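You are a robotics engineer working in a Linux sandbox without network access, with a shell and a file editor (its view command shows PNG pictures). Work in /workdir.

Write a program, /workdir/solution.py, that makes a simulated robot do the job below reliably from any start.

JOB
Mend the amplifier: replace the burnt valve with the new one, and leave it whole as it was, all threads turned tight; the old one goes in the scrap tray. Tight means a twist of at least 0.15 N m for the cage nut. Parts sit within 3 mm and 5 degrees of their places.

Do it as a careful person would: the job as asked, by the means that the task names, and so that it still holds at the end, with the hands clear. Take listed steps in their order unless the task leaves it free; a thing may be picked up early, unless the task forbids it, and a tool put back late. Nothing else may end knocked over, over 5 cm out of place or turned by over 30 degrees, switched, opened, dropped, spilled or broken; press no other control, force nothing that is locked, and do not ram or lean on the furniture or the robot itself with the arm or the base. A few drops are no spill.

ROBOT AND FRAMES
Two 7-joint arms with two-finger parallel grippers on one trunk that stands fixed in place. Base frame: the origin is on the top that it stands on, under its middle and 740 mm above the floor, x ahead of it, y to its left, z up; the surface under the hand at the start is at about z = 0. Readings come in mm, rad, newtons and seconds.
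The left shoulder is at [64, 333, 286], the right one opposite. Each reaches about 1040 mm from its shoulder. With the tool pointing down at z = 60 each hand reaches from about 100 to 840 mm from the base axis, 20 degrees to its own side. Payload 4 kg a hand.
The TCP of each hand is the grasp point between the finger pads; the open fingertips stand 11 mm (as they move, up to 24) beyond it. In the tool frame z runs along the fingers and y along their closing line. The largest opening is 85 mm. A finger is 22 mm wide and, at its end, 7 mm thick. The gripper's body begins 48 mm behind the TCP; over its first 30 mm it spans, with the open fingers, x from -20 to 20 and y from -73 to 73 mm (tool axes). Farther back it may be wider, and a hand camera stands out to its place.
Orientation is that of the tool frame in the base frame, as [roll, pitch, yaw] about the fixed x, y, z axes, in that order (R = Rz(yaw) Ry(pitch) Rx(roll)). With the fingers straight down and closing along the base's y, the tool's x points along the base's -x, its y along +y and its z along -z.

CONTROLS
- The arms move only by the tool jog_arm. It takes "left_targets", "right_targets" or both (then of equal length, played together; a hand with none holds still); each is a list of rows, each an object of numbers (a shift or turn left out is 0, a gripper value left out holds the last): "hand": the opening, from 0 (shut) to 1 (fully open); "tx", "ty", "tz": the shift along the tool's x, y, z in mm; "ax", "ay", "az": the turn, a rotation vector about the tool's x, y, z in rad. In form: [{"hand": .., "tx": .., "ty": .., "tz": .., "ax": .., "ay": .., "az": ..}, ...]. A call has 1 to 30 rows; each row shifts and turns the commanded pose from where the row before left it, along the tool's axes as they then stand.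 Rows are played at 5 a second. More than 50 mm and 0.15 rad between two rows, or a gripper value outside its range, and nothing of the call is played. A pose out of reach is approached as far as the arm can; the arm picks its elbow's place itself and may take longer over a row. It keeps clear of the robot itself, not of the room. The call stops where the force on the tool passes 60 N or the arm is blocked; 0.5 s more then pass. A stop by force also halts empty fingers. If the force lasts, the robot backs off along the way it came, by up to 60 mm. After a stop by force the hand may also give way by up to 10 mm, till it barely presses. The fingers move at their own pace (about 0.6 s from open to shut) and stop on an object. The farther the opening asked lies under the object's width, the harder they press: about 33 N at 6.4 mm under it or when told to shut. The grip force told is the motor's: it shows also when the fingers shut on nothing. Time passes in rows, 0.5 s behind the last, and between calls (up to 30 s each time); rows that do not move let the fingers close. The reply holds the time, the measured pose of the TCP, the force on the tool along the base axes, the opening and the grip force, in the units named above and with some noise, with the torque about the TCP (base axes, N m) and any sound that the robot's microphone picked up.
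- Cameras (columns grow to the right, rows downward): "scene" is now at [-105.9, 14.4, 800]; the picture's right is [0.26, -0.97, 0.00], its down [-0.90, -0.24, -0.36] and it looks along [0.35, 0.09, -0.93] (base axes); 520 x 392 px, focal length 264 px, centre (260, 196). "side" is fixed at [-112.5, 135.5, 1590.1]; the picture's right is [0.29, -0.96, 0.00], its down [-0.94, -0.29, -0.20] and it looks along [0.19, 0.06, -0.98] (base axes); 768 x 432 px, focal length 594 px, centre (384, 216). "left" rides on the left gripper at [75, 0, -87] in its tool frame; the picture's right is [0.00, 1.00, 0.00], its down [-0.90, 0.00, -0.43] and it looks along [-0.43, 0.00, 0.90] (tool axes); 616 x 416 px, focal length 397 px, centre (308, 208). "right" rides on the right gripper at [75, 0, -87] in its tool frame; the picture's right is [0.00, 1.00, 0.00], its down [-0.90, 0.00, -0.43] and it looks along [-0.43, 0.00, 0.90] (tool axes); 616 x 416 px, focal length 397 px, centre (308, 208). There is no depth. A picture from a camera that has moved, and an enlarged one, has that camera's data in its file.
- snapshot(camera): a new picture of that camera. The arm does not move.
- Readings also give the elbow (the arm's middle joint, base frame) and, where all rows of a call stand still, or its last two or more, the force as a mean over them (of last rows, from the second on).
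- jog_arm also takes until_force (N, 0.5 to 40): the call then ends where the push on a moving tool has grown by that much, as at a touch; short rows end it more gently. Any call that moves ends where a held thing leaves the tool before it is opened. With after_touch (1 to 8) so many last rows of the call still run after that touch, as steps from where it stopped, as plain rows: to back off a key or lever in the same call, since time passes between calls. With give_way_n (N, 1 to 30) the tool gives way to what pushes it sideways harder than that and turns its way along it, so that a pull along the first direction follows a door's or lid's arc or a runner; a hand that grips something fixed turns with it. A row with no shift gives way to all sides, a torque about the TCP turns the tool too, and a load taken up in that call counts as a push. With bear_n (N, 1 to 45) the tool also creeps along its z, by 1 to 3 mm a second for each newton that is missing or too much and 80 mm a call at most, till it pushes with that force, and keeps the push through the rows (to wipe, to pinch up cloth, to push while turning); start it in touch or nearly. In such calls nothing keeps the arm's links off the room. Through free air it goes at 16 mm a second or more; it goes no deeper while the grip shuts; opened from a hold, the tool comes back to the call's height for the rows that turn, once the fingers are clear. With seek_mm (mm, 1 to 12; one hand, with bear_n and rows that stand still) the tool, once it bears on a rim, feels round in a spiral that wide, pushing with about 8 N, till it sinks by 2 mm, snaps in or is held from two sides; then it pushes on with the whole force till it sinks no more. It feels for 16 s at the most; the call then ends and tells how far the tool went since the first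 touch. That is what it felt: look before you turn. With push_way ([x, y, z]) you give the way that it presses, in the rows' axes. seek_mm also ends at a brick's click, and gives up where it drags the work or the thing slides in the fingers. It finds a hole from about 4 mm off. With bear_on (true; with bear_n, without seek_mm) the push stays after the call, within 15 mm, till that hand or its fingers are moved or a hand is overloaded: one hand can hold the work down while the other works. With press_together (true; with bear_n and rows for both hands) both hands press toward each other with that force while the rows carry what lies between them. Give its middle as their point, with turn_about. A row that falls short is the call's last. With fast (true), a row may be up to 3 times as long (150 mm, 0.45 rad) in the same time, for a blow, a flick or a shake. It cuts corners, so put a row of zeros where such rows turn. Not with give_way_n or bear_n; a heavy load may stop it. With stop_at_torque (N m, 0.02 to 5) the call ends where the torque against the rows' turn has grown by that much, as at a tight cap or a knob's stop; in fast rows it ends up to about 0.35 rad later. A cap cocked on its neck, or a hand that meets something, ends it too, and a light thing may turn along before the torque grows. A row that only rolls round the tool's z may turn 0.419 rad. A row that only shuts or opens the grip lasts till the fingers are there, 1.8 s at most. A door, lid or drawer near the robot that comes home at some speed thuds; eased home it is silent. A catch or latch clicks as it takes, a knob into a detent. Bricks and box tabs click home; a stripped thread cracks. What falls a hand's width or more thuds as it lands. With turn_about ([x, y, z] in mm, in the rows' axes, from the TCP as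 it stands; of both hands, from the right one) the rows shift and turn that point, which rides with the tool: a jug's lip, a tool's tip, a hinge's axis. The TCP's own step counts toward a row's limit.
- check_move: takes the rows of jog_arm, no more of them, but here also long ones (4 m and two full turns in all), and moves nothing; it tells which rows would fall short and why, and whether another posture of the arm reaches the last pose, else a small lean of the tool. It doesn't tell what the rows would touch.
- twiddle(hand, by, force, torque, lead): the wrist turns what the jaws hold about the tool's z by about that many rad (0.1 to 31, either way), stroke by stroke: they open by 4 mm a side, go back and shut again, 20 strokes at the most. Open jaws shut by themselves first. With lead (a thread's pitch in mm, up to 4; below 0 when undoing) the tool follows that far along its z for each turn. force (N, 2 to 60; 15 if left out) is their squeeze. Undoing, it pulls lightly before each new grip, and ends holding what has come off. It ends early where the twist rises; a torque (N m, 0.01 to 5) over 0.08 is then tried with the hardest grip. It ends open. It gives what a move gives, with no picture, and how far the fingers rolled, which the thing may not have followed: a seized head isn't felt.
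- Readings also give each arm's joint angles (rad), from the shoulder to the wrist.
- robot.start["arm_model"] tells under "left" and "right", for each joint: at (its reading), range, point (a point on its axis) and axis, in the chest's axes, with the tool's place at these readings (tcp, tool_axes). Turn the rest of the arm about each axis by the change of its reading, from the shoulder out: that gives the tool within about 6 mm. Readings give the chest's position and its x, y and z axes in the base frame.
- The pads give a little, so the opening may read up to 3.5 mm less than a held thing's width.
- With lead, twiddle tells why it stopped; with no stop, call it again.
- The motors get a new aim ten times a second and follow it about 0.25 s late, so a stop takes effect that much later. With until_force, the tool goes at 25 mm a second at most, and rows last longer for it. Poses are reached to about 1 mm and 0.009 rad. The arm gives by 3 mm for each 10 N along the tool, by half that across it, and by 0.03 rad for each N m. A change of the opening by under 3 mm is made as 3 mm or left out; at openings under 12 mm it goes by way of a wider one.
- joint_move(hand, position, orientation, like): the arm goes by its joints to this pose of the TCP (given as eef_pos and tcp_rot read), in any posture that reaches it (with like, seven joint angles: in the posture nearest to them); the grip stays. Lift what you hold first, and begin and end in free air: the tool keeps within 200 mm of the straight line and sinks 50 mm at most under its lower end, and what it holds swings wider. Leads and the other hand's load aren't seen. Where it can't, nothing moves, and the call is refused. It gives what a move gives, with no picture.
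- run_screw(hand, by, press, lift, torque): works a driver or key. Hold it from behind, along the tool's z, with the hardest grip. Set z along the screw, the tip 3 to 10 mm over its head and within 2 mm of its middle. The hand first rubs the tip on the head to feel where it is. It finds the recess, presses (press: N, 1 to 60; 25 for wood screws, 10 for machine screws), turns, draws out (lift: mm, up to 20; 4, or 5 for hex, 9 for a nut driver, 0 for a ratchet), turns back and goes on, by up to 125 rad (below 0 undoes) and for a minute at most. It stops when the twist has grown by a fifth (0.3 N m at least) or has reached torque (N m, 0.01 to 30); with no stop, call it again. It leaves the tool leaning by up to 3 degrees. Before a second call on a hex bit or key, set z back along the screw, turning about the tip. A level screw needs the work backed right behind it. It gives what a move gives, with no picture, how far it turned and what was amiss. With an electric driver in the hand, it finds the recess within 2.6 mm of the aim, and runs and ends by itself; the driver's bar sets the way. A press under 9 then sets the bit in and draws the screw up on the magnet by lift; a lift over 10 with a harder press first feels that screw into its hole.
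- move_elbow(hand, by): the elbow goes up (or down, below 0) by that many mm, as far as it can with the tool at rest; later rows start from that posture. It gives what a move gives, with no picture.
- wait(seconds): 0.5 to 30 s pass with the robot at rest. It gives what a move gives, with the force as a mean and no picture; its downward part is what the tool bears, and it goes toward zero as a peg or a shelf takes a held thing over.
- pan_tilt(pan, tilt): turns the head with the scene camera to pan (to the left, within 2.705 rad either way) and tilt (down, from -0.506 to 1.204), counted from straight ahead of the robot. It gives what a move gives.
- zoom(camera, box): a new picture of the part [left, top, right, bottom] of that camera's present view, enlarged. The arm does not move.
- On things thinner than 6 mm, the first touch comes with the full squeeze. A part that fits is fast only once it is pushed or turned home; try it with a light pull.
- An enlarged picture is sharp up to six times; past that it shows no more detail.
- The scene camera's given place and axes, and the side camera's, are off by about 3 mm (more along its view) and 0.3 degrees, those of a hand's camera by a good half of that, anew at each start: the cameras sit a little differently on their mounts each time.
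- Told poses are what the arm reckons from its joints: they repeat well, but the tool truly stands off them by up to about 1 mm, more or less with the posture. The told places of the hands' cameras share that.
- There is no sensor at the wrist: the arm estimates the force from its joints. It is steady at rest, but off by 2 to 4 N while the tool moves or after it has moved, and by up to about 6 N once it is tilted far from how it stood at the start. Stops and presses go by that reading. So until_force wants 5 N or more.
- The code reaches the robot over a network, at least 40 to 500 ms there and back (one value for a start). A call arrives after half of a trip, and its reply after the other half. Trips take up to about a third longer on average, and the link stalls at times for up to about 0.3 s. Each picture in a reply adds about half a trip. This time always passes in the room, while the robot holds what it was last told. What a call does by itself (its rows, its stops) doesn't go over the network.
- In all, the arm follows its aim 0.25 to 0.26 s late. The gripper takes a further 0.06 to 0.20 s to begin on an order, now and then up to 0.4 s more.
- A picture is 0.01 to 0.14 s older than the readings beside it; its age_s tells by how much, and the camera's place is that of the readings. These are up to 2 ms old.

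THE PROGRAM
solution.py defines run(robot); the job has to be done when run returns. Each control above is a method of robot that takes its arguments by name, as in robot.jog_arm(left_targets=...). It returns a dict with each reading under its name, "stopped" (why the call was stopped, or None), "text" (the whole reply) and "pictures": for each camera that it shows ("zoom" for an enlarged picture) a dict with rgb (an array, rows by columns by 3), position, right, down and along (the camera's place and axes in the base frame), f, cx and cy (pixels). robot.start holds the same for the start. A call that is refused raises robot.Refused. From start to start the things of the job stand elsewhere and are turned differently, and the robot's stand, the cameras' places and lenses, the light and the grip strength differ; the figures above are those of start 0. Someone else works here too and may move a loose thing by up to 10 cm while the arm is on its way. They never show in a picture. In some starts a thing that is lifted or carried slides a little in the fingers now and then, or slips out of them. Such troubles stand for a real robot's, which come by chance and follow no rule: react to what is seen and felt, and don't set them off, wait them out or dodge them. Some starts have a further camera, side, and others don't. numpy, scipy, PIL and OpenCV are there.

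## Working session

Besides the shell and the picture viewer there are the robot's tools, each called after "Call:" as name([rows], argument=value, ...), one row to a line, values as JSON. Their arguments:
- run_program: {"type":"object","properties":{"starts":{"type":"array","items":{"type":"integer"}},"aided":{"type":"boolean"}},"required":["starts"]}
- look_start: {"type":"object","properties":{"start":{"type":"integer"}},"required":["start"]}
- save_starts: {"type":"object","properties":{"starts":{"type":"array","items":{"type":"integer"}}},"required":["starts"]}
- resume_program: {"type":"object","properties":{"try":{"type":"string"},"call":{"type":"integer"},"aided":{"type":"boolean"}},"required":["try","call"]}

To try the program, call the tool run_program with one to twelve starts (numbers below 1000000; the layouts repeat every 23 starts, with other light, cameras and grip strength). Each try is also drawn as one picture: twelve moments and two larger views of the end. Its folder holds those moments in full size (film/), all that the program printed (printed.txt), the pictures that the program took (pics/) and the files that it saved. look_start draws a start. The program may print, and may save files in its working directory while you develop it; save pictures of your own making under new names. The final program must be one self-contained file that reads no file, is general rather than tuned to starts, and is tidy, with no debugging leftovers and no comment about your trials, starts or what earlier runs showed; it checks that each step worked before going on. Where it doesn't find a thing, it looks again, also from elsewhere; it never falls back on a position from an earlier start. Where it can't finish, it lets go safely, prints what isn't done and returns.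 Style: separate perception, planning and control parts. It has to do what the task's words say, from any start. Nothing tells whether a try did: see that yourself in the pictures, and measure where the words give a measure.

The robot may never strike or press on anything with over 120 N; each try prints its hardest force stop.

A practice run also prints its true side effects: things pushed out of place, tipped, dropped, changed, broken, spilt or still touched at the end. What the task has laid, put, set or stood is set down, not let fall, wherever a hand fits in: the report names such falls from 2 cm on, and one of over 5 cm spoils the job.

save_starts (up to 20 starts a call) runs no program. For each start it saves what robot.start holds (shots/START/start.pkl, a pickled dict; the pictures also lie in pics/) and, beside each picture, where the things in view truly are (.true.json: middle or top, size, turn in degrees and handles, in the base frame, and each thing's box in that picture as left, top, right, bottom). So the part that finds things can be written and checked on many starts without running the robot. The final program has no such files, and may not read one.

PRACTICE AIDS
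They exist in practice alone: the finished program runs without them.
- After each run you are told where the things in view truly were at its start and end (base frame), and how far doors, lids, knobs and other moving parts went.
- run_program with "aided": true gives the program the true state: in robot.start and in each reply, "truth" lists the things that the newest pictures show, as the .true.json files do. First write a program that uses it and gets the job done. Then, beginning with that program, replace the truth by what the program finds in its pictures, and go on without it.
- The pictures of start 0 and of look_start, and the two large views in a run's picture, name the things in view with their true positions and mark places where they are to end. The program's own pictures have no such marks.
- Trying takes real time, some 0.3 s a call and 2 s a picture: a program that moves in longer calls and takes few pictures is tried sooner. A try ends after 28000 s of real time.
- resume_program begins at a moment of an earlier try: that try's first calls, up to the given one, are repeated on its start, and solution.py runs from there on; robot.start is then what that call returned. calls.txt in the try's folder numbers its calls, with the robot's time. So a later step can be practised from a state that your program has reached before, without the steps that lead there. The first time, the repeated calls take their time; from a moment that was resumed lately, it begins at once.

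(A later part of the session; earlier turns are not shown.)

```bash
cd /workdir; ls; ls dev runs; cat dev/lib0.py; cat dev/kin.py
```

```text
dev
pics
runs
shots
solution.py
start0
dev:
e1.py
e10.py
e11.py
e12.py
e13.py
e2.py
e3.py
e4.py
e5.py
e6.py
e7.py
e8.py
e9.py
kin.py
lib0.py
mont.py

runs:
003_start0
004_start0
005_start0
006_start0
007_start0
008_start0
009_start0
010_start0
011_start0
012_start0
013_start0
014_start0
015_start0
016_start0
017_start0
018_start0
import numpy as np, pickle, time, json
from PIL import Image
from scipy.spatial.transform import Rotation as Rot
np.set_printoptions(precision=2, suppress=True, linewidth=200)

def down(yaw):
    "tool pointing down; yaw = direction (base) of the tool's x, where the camera sits"
    return Rot.from_euler('z', yaw).as_matrix() @ np.diag([1., -1., -1.])

class Bot:
    def __init__(s, robot):
        s.r = robot; s.last = dict(robot.start); s.n = 0
    def call(s, name, quiet=False, **k):
        t = time.time()
        r = getattr(s.r, name)(**k)
        s.last.update(r)
        s.n += 1
        if not quiet:
            extra = [l for l in r['text'].split('\n') if not l.startswith(('left_', 'right_', 'chest', 'head', 'clock', 'stopped')) and 'joints allow' not in l]
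            h = k.get('hand') or ('left' if 'left_targets' in k else 'right')
            msg = f"[{s.n}] {name} t={r.get('clock')} "
            if h and h+'_eef_pos' in r:
                msg += f"{h} p={r[h+'_eef_pos']} r={r[h+'_tcp_rot']} F={r[h+'_ft_force']} M={r[h+'_moment']} w={r[h+'_gripper_width']} g={r[h+'_finger_force']} mF={r.get(h+'_mean force')}"
            print(msg, 'stopped', r['stopped'], extra, list(r.get('pictures', {})), flush=True)
        return r
    def pose(s, h):
        return np.array(s.last[h+'_eef_pos'], float), Rot.from_euler('xyz', s.last[h+'_tcp_rot']).as_matrix()
    def rows(s, h, p, R=None, hand=None, step=45., astep=0.14, p0=None, R0=None):
        if p0 is None: p0, R0 = s.pose(h)
        if R is None: R = R0
        p = np.array(p, float)
        rv = Rot.from_matrix(R0.T @ R).as_rotvec()
        n = int(max(1, np.ceil(np.linalg.norm(p-p0)/step), np.ceil(np.linalg.norm(rv)/astep)))
        out = []
        for i in range(n):
            Ri = R0 @ Rot.from_rotvec(rv*i/n).as_matrix()
            d = Ri.T @ (p-p0)/n
            row = dict(tx=d[0], ty=d[1], tz=d[2], ax=rv[0]/n, ay=rv[1]/n, az=rv[2]/n)
            row = {k: float(v) for k, v in row.items()}
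            if hand is not None: row['hand'] = float(hand)
            out.append(row)
        return out
    def move(s, h, p, R=None, hand=None, step=45., **k):
        rows = s.rows(h, p, R, hand, step)
        while rows:
            r = s.call('jog_arm', **{h+'_targets': rows[:30]}, **k)
            rows = rows[30:]
            if r['stopped']: break
        return r
    def grip(s, h, w):
        return s.call('jog_arm', **{h+'_targets': [{'hand': float(np.clip(w/85., 0, 1))}]})
    def save(s, p, name):
        Image.fromarray(p['rgb']).save(name+'.png')
        json.dump({k: (np.asarray(v).tolist()) for k, v in p.items() if k != 'rgb'}, open(name+'.json', 'w'))
    def snap(s, cam, name=None):
        r = s.call('snapshot', quiet=True, camera=cam)
        p = r['pictures'][cam]
        if name: s.save(p, name)
        return p
    def zoom(s, cam, box, name=None):
        r = s.call('zoom', quiet=True, camera=cam, box=[int(b) for b in box])
        p = r['pictures']['zoom']
        if name: s.save(p, name)
        return p
    def thing(s, name):
        return [t for t in s.last['truth'] if t['name'] == name]
    def yaw(s, h):
        p, R = s.pose(h)
        y = np.arctan2(R[1,0], R[0,0])
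        sh = np.array([64, -333 if h=='right' else 333])
        az = np.arctan2(p[1]-sh[1], p[0]-sh[0])
        q7 = s.last[h+'_joint angles'][6]
        g = az + (q7 if h=='right' else -q7)
        return y + 2*np.pi*np.round((g-y)/2/np.pi)
    def go(s, h, p, yaw=None, hand=None, step=45., **k):
        p0, R0 = s.pose(h); y0 = s.yaw(h)
        yaw = y0 if yaw is None else np.radians(yaw)
        n = int(max(1, np.ceil(abs(yaw-y0)/2.5)))
        rows = []; p = np.array(p, float); pa, Ra = p0, R0
        for i in range(1, n+1):
            pb = p0+(p-p0)*i/n; Rb = down(y0+(yaw-y0)*i/n)
            rows += s.rows(h, pb, Rb, hand, step, p0=pa, R0=Ra); pa, Ra = pb, Rb
        while rows:
            r = s.call('jog_arm', **{h+'_targets': rows[:30]}, **k)
            rows = rows[30:]
            if r['stopped']: break
        return r
    def tr(s, *names):
        for t in s.last['truth']:
            if t['name'] in names and 'centre' in t: print('   ', t['name'], t['centre'], t['yaw'], t['tilt'], t['foot_top_z'])
def tilted(yaw, tilt, roll=0):
    return Rot.from_euler('z', yaw, degrees=True).as_matrix() @ Rot.from_euler('y', -tilt, degrees=True).as_matrix() @ np.diag([1., -1., -1.]) @ Rot.from_euler('z', roll, degrees=True).as_matrix()
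import numpy as np, pickle, json
from scipy.spatial.transform import Rotation as Rot
np.set_printoptions(precision=2, suppress=True, linewidth=200)
class Kin:
    def __init__(s, start, h):
        m=start['arm_model'][h]; c=np.array(start['chest position'])
        s.q0=np.array(m['at']); s.lim=np.array(m['range']); s.pt=np.array(m['point'])+c; s.ax=np.array(m['axis']); s.ax/=np.linalg.norm(s.ax,axis=1)[:,None]
        s.tcp=np.array(m['tcp'])+c; s.R=np.array(m['tool_axes']).T
    def fk(s,q):
        R=np.eye(3); t=np.zeros(3); P=[];A=[]
        for i in range(7):
            p=R@s.pt[i]+t; a=R@s.ax[i]; P.append(p);A.append(a)
            D=Rot.from_rotvec(a*(q[i]-s.q0[i])).as_matrix()
            R=D@R; t=D@(t-p)+p
        return R@s.tcp+t, R@s.R, np.array(P), np.array(A)
    def ik(s,p,R,q,it=60,pref=None):
        q=np.array(q,float)
        for _ in range(it):
            pp,RR,P,A=s.fk(q)
            e=np.r_[(p-pp)/300, Rot.from_matrix(R@RR.T).as_rotvec()]
            J=np.vstack([np.cross(A,pp-P).T/300,A.T])
            Ji=J.T@np.linalg.inv(J@J.T+1e-4*np.eye(6))
            dq=Ji@e
            g=np.zeros(7); g[2]=-0.3*q[2]
            dq+=(np.eye(7)-Ji@J)@g
            q=np.clip(q+dq*min(1,0.4/np.abs(dq).max()),s.lim[:,0],s.lim[:,1])
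        pp,RR,P,A=s.fk(q)
        return q,np.linalg.norm(pp-p),np.linalg.norm(Rot.from_matrix(R@RR.T).as_rotvec())
def down(yaw,tilt=0):
    return Rot.from_euler('z', yaw).as_matrix() @ Rot.from_euler('y',-tilt).as_matrix() @ np.diag([1., -1., -1.])
if __name__=='__main__':
    st=pickle.load(open('../shots/0/start.pkl','rb'))
    k=Kin(st,'right')
    print(k.fk([0.606, 0.424, -1.025, 1.777, 0.394, 1.166, -0.147])[:2])
    for T in [(30,-180),(55,-155),(90,-175),(135,-132),(183,-127),(154,-98)]:
        print('tray',T)
        for yaw in range(-60,241,20):
            y=np.radians(yaw)
            p=np.array([T[0]-25*np.cos(y),T[1]-25*np.sin(y),52])
            q=np.array([1.4,0,0,2.2,0,0.9,y-1.4])
            q,_,_=k.ik(p+[0,0,200],down(y),q,20)
            for f in np.linspace(0,1,5):
                q,e,a=k.ik(p+[0,0,200*(1-f)],down(y,np.radians(55)*f),q,12)
            print('  ',yaw,q,round(e,1),round(a,2),k.fk(q)[2][[3,5]].round().tolist())
```

```bash
cd /workdir; python3 -c "
import json
d=json.load(open('shots/0/pics/000_scene.true.json')) if __import__('os').path.exists('shots/0/pics/000_scene.true.json') else None
print(d)
"; ls shots/0 shots/0/pics
```

```text
{'time_s': 0.0, 'things': [{'name': 'amplifier chassis', 'centre': [186.0, 109.0, 94.0], 'size': [260.0, 184.0, 188.0], 'yaw': -88.0, 'tilt': 0, 'foot_top_z': [0.0, 188.0], 'box': [205, 153, 301, 231]}, {'name': 'valve cage', 'centre': [143.0, 107.0, 128.0], 'size': [226.0, 68.0, 145.0], 'yaw': -88.0, 'tilt': 0, 'foot_top_z': [55.0, 200.0], 'box': [203, 168, 295, 223]}, {'name': 'new valve', 'centre': [175.0, -76.0, 55.0], 'size': [31.0, 31.0, 90.0], 'yaw': -180.0, 'tilt': 0, 'foot_top_z': [10.0, 100.0], 'box': [306, 201, 321, 217]}, {'name': 'cage nut', 'centre': [139.0, 203.0, 184.0], 'size': [25.0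, 24.0, 15.0], 'yaw': -88.0, 'tilt': 0, 'foot_top_z': [176.0, 191.0], 'box': [207, 174, 218, 184]}, {'name': 'cage nut', 'centre': [146.0, 11.0, 184.0], 'size': [25.0, 24.0, 15.0], 'yaw': -88.0, 'tilt': 0, 'foot_top_z': [176.0, 191.0], 'box': [281, 189, 292, 200]}, {'name': 'scrap tray', 'top': [30.0, -151.0, 2.0], 'size': [150.0, 110.0], 'yaw': -95.0}]}
shots/0:
pics
start.pkl

shots/0/pics:
000_left.json
000_left.png
000_left.true.json
000_right.json
000_right.png
000_right.true.json
000_scene.json
000_scene.png
000_scene.true.json
000_side.json
000_side.png
000_side.true.json
```

View /workdir/start0/pics/000_scene.png

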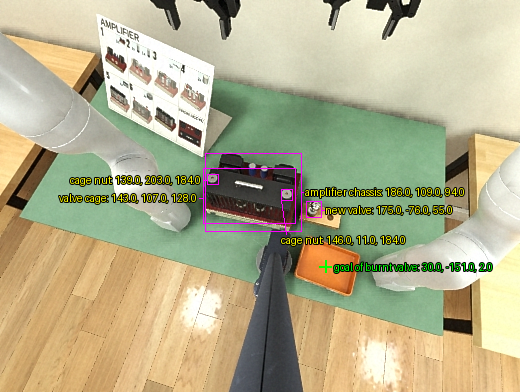

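```bash
cd /workdir; ls runs/005_start0 runs/006_start0 runs/008_start0 runs/009_start0 runs/010_start0 runs/011_start0 runs/013_start0 runs/015_start0 | tr '\n' ' '; cat dev/mont.py; cat dev/e3.py
```

```text
runs/005_start0: amp1.json amp1.png amp2.json amp2.png amp3.json amp3.png calls.txt film film.png leaf1.json leaf1.png pics printed.txt solution.py  runs/006_start0: calls.txt film film.png n0.json n0.png n1.json n1.png n2.json n2.png n3.json n3.png n4.json n4.png n5.json n5.png pics printed.txt solution.py  runs/008_start0: c0.json c0.png c1.json c1.png c2.json c2.png c2s.json c2s.png c3.json c3.png c4s.json c4s.png c5.json c5.png c6.json c6.png c7.json c7.png calls.txt film film.png pics printed.txt solution.py  runs/009_start0: a0.json a0.png a1.json a1.png a10.json a10.png a2.json a2.png a3.json a3.png a4.json a4.png a5.json a5.png a6.json a6.png a7.json a7.png a8.json a8.png a9.json a9.png calls.txt film film.png pics printed.txt solution.py  runs/010_start0: calls.txt film film.png pics printed.txt solution.py v0.json v0.png v1.json v1.png v1s.json v1s.png v2s.json v2s.png v3.json v3.png v3z.json v3z.png v4.json v4.png v4z.json v4z.png v5.json v5.png v6.json v6.png  runs/011_start0: calls.txt film film.png pics printed.txt solution.py t0.json t0.png t1.json t1.png t2.json t2.png t3.json t3.png t4.json t4.png t5.json t5.png t6.json t6.png t7.json t7.png t8.json t8.png  runs/013_start0: calls.txt film film.png pics printed.txt solution.py u0.json u0.png u1.json u1.png u2.json u2.png u3.json u3.png  runs/015_start0: calls.txt film film.png pics printed.txt solution.py w0.json w0.png w1.json w1.png w2.json w2.png w3.json w3.png w4.json w4.png w5.json w5.png w6.json w6.png w7.json w7.png w8.json w8.png w9.json w9.png import sys
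from PIL import Image, ImageDraw
cols=int(sys.argv[1]); fs=sys.argv[2:]
ims=[Image.open(f).convert('RGB') for f in fs]
w=max(i.width for i in ims); h=max(i.height for i in ims)
W=Image.new('RGB',(w*cols,h*((len(ims)+cols-1)//cols)))
for k,(i,f) in enumerate(zip(ims,fs)):
    W.paste(i,(w*(k%cols),h*(k//cols)))
    ImageDraw.Draw(W).text((w*(k%cols)+3,h*(k//cols)+2),'/'.join(f.split('/')[-2:]),fill=(255,255,0))
W.save('/tmp/m.png')
def run(robot):
    b = Bot(robot)
    h='right'
    b.call('wait', seconds=0.5)
    R = down(np.radians(-88))
    p,_=b.pose(h)
    b.move(h, p+[0,0,50])
    b.move(h, [330,-280,260], R)
    b.move(h, [330,-280,45], R)
    b.call('wait', seconds=0.5)
    b.move(h, [330,-280,20], R, step=2, until_force=6)
    b.snap(h,'p0')
    b.grip(h,45)
    b.move(h, [330,-280,120], R)
    b.snap(h,'p1'); print(b.thing('cage nut'))
    b.move(h, [330,-280,260], R)
    b.move(h, [139,203,260], R)
    b.move(h, [139,203,260], R)
    b.snap(h,'p2')
    b.move(h, [139,203,203], R, step=20)
    b.move(h, [139,203,203], R)
    print(b.last['right_joint angles'])
    q7=b.last['right_joint angles'][6]
    n=12
    b.call('jog_arm', right_targets=[{'az':0.419,'hand':36/85}]*n)
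    print(b.last['right_joint angles'])
    for i in range(7):
        b.call('jog_arm', right_targets=[{'hand':18/85}]+[{'az':-0.419}]*n)
        print(b.last['right_joint angles'])
        b.call('jog_arm', right_targets=[{'hand':34/85},{'tz':-0.8}]+[{'az':0.419}]*n)
    b.snap(h,'p3'); print(b.thing('cage nut'), b.thing('amplifier chassis'))
    r=b.call('twiddle', hand=h, by=-12.6, lead=-1.0)
    b.snap(h,'p4'); print(b.thing('cage nut'), b.thing('amplifier chassis'))
```

```bash
cd /workdir; python3 dev/mont.py 3 runs/005_start0/amp1.png runs/005_start0/amp2.png runs/005_start0/amp3.png runs/008_start0/c0.png runs/008_start0/c1.png runs/008_start0/c2.png runs/008_start0/c3.png runs/008_start0/c5.png runs/008_start0/c6.png; cp /tmp/m.png /tmp/m1.png; python3 dev/mont.py 3 runs/009_start0/a{0,1,2,3,4,5,6,7,8}.png; cp /tmp/m.png /tmp/m2.png
```

```text
(no output)
```

View /tmp/m1.png

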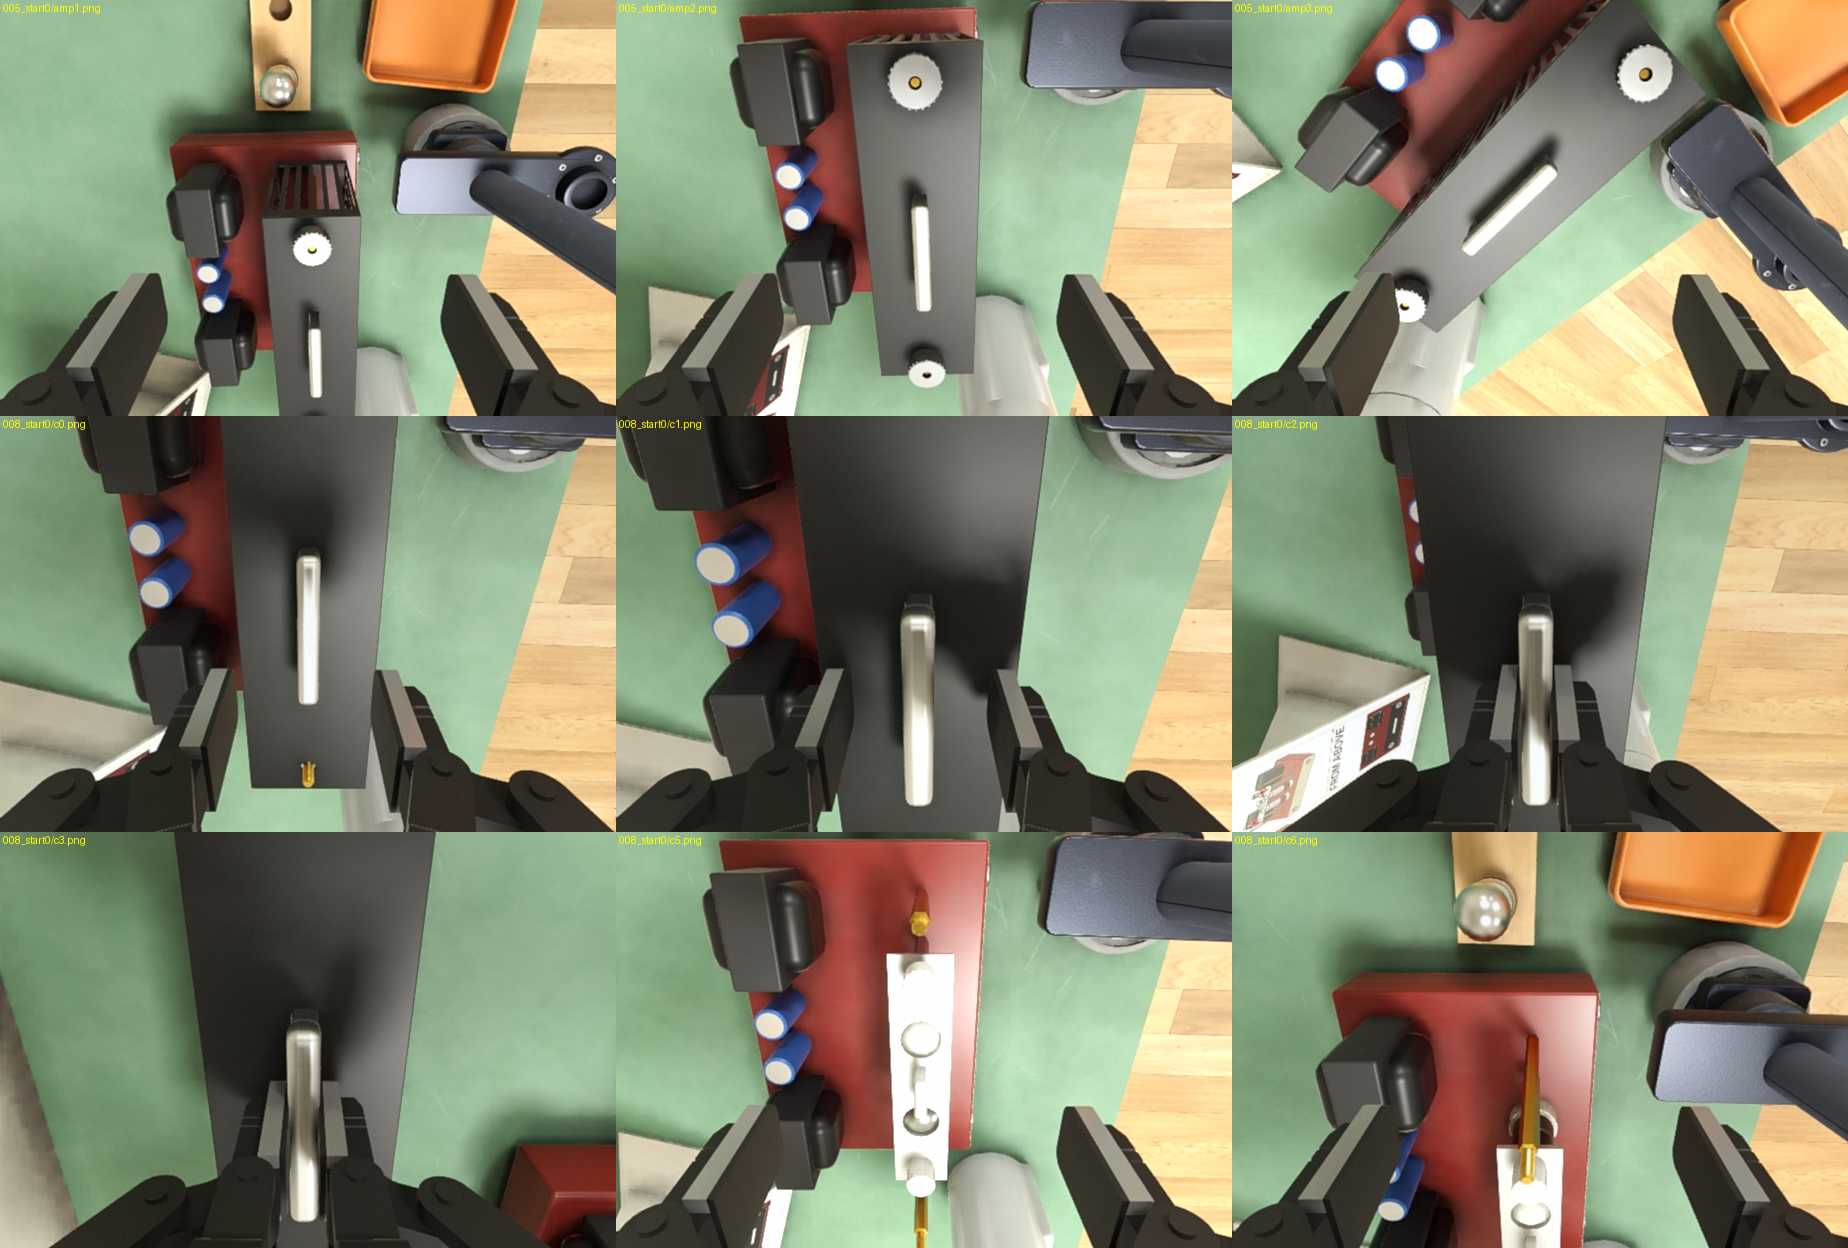

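View /tmp/m2.png

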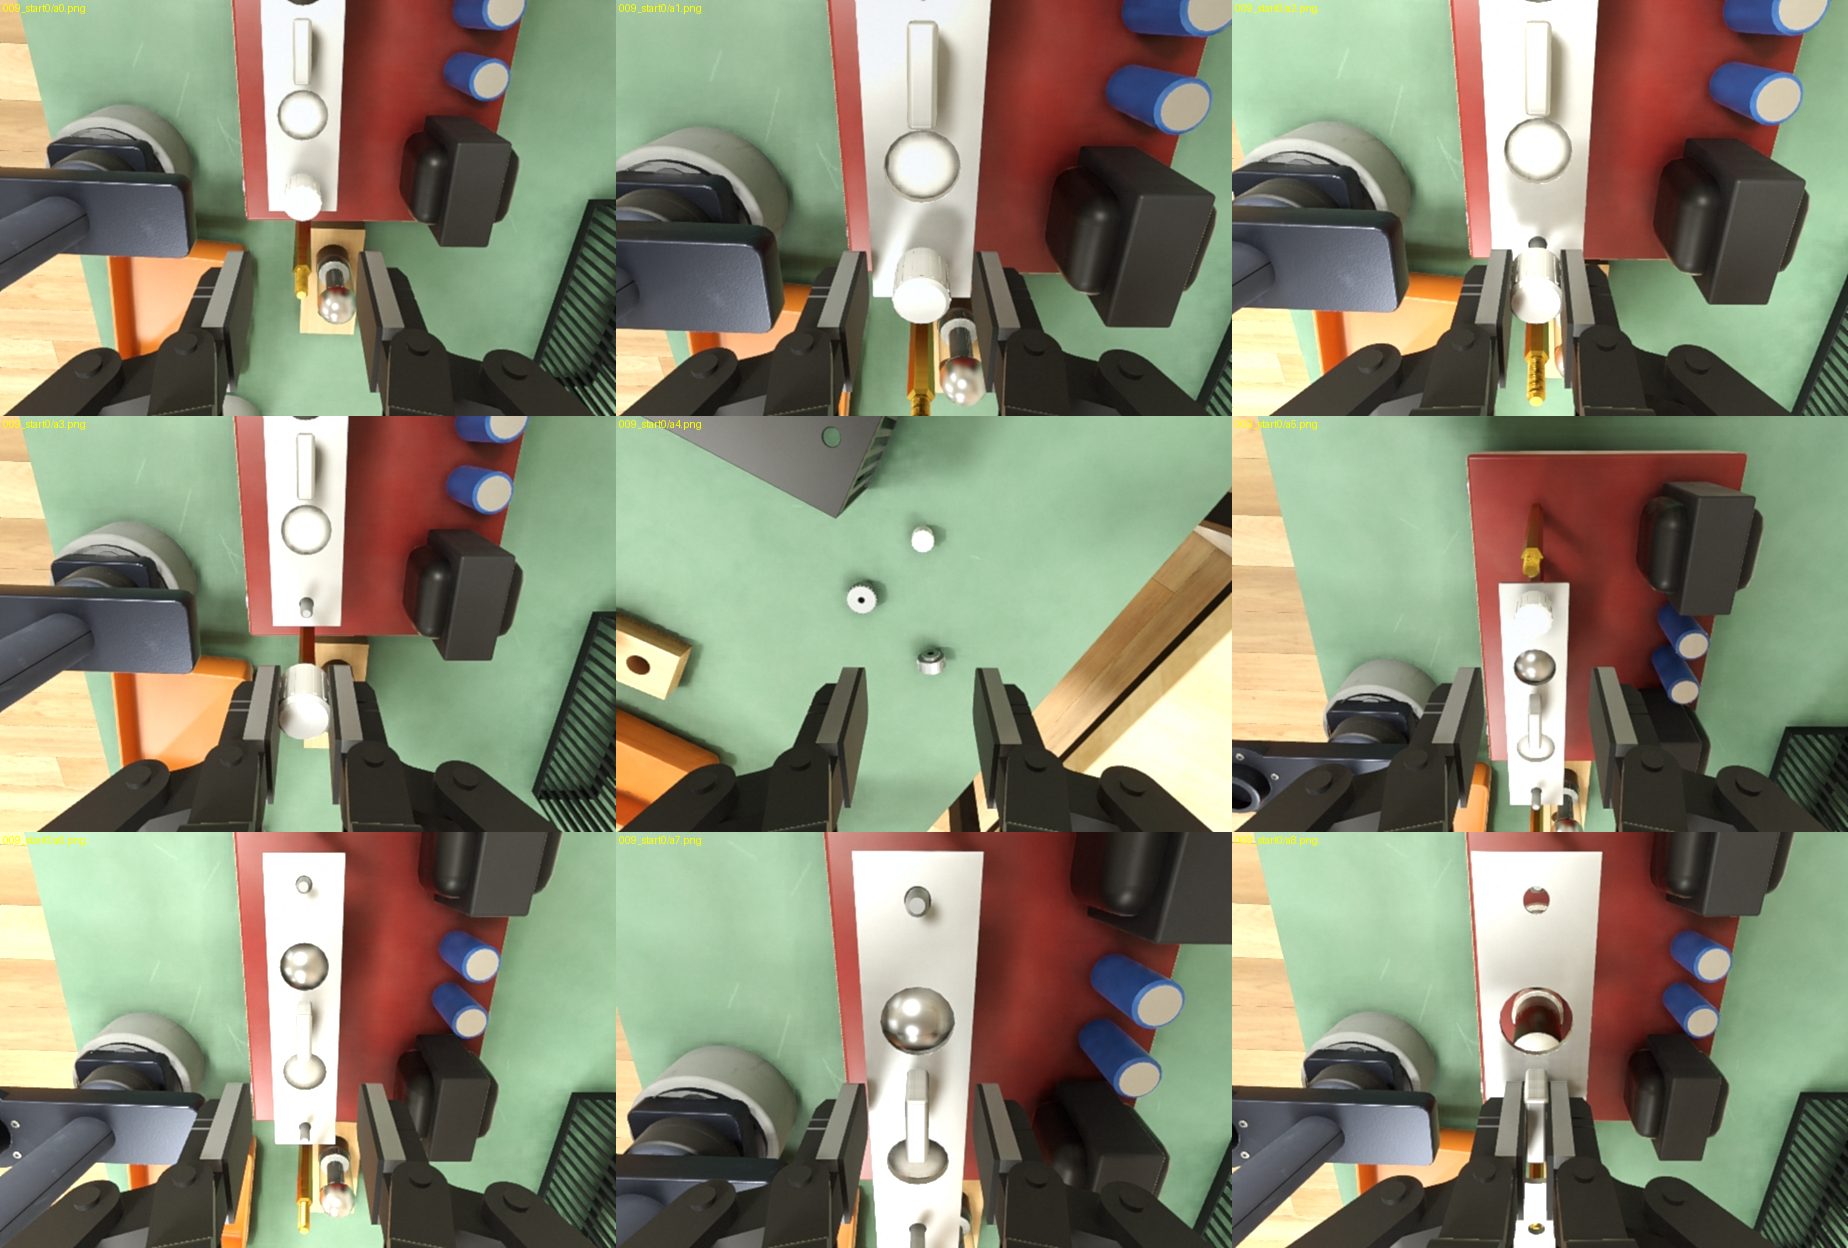

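```bash
cd /workdir; python3 dev/mont.py 3 runs/010_start0/v{0,1,3,4,5,6}.png runs/011_start0/t{4,5,6,7,8}.png runs/013_start0/u0.png; cp /tmp/m.png /tmp/m1.png; python3 dev/mont.py 3 runs/015_start0/w{0,1,2,3,4,5,6,7,8,9}.png runs/006_start0/n{1,3}.png; cp /tmp/m.png /tmp/m2.png
```

```text
(no output)
```

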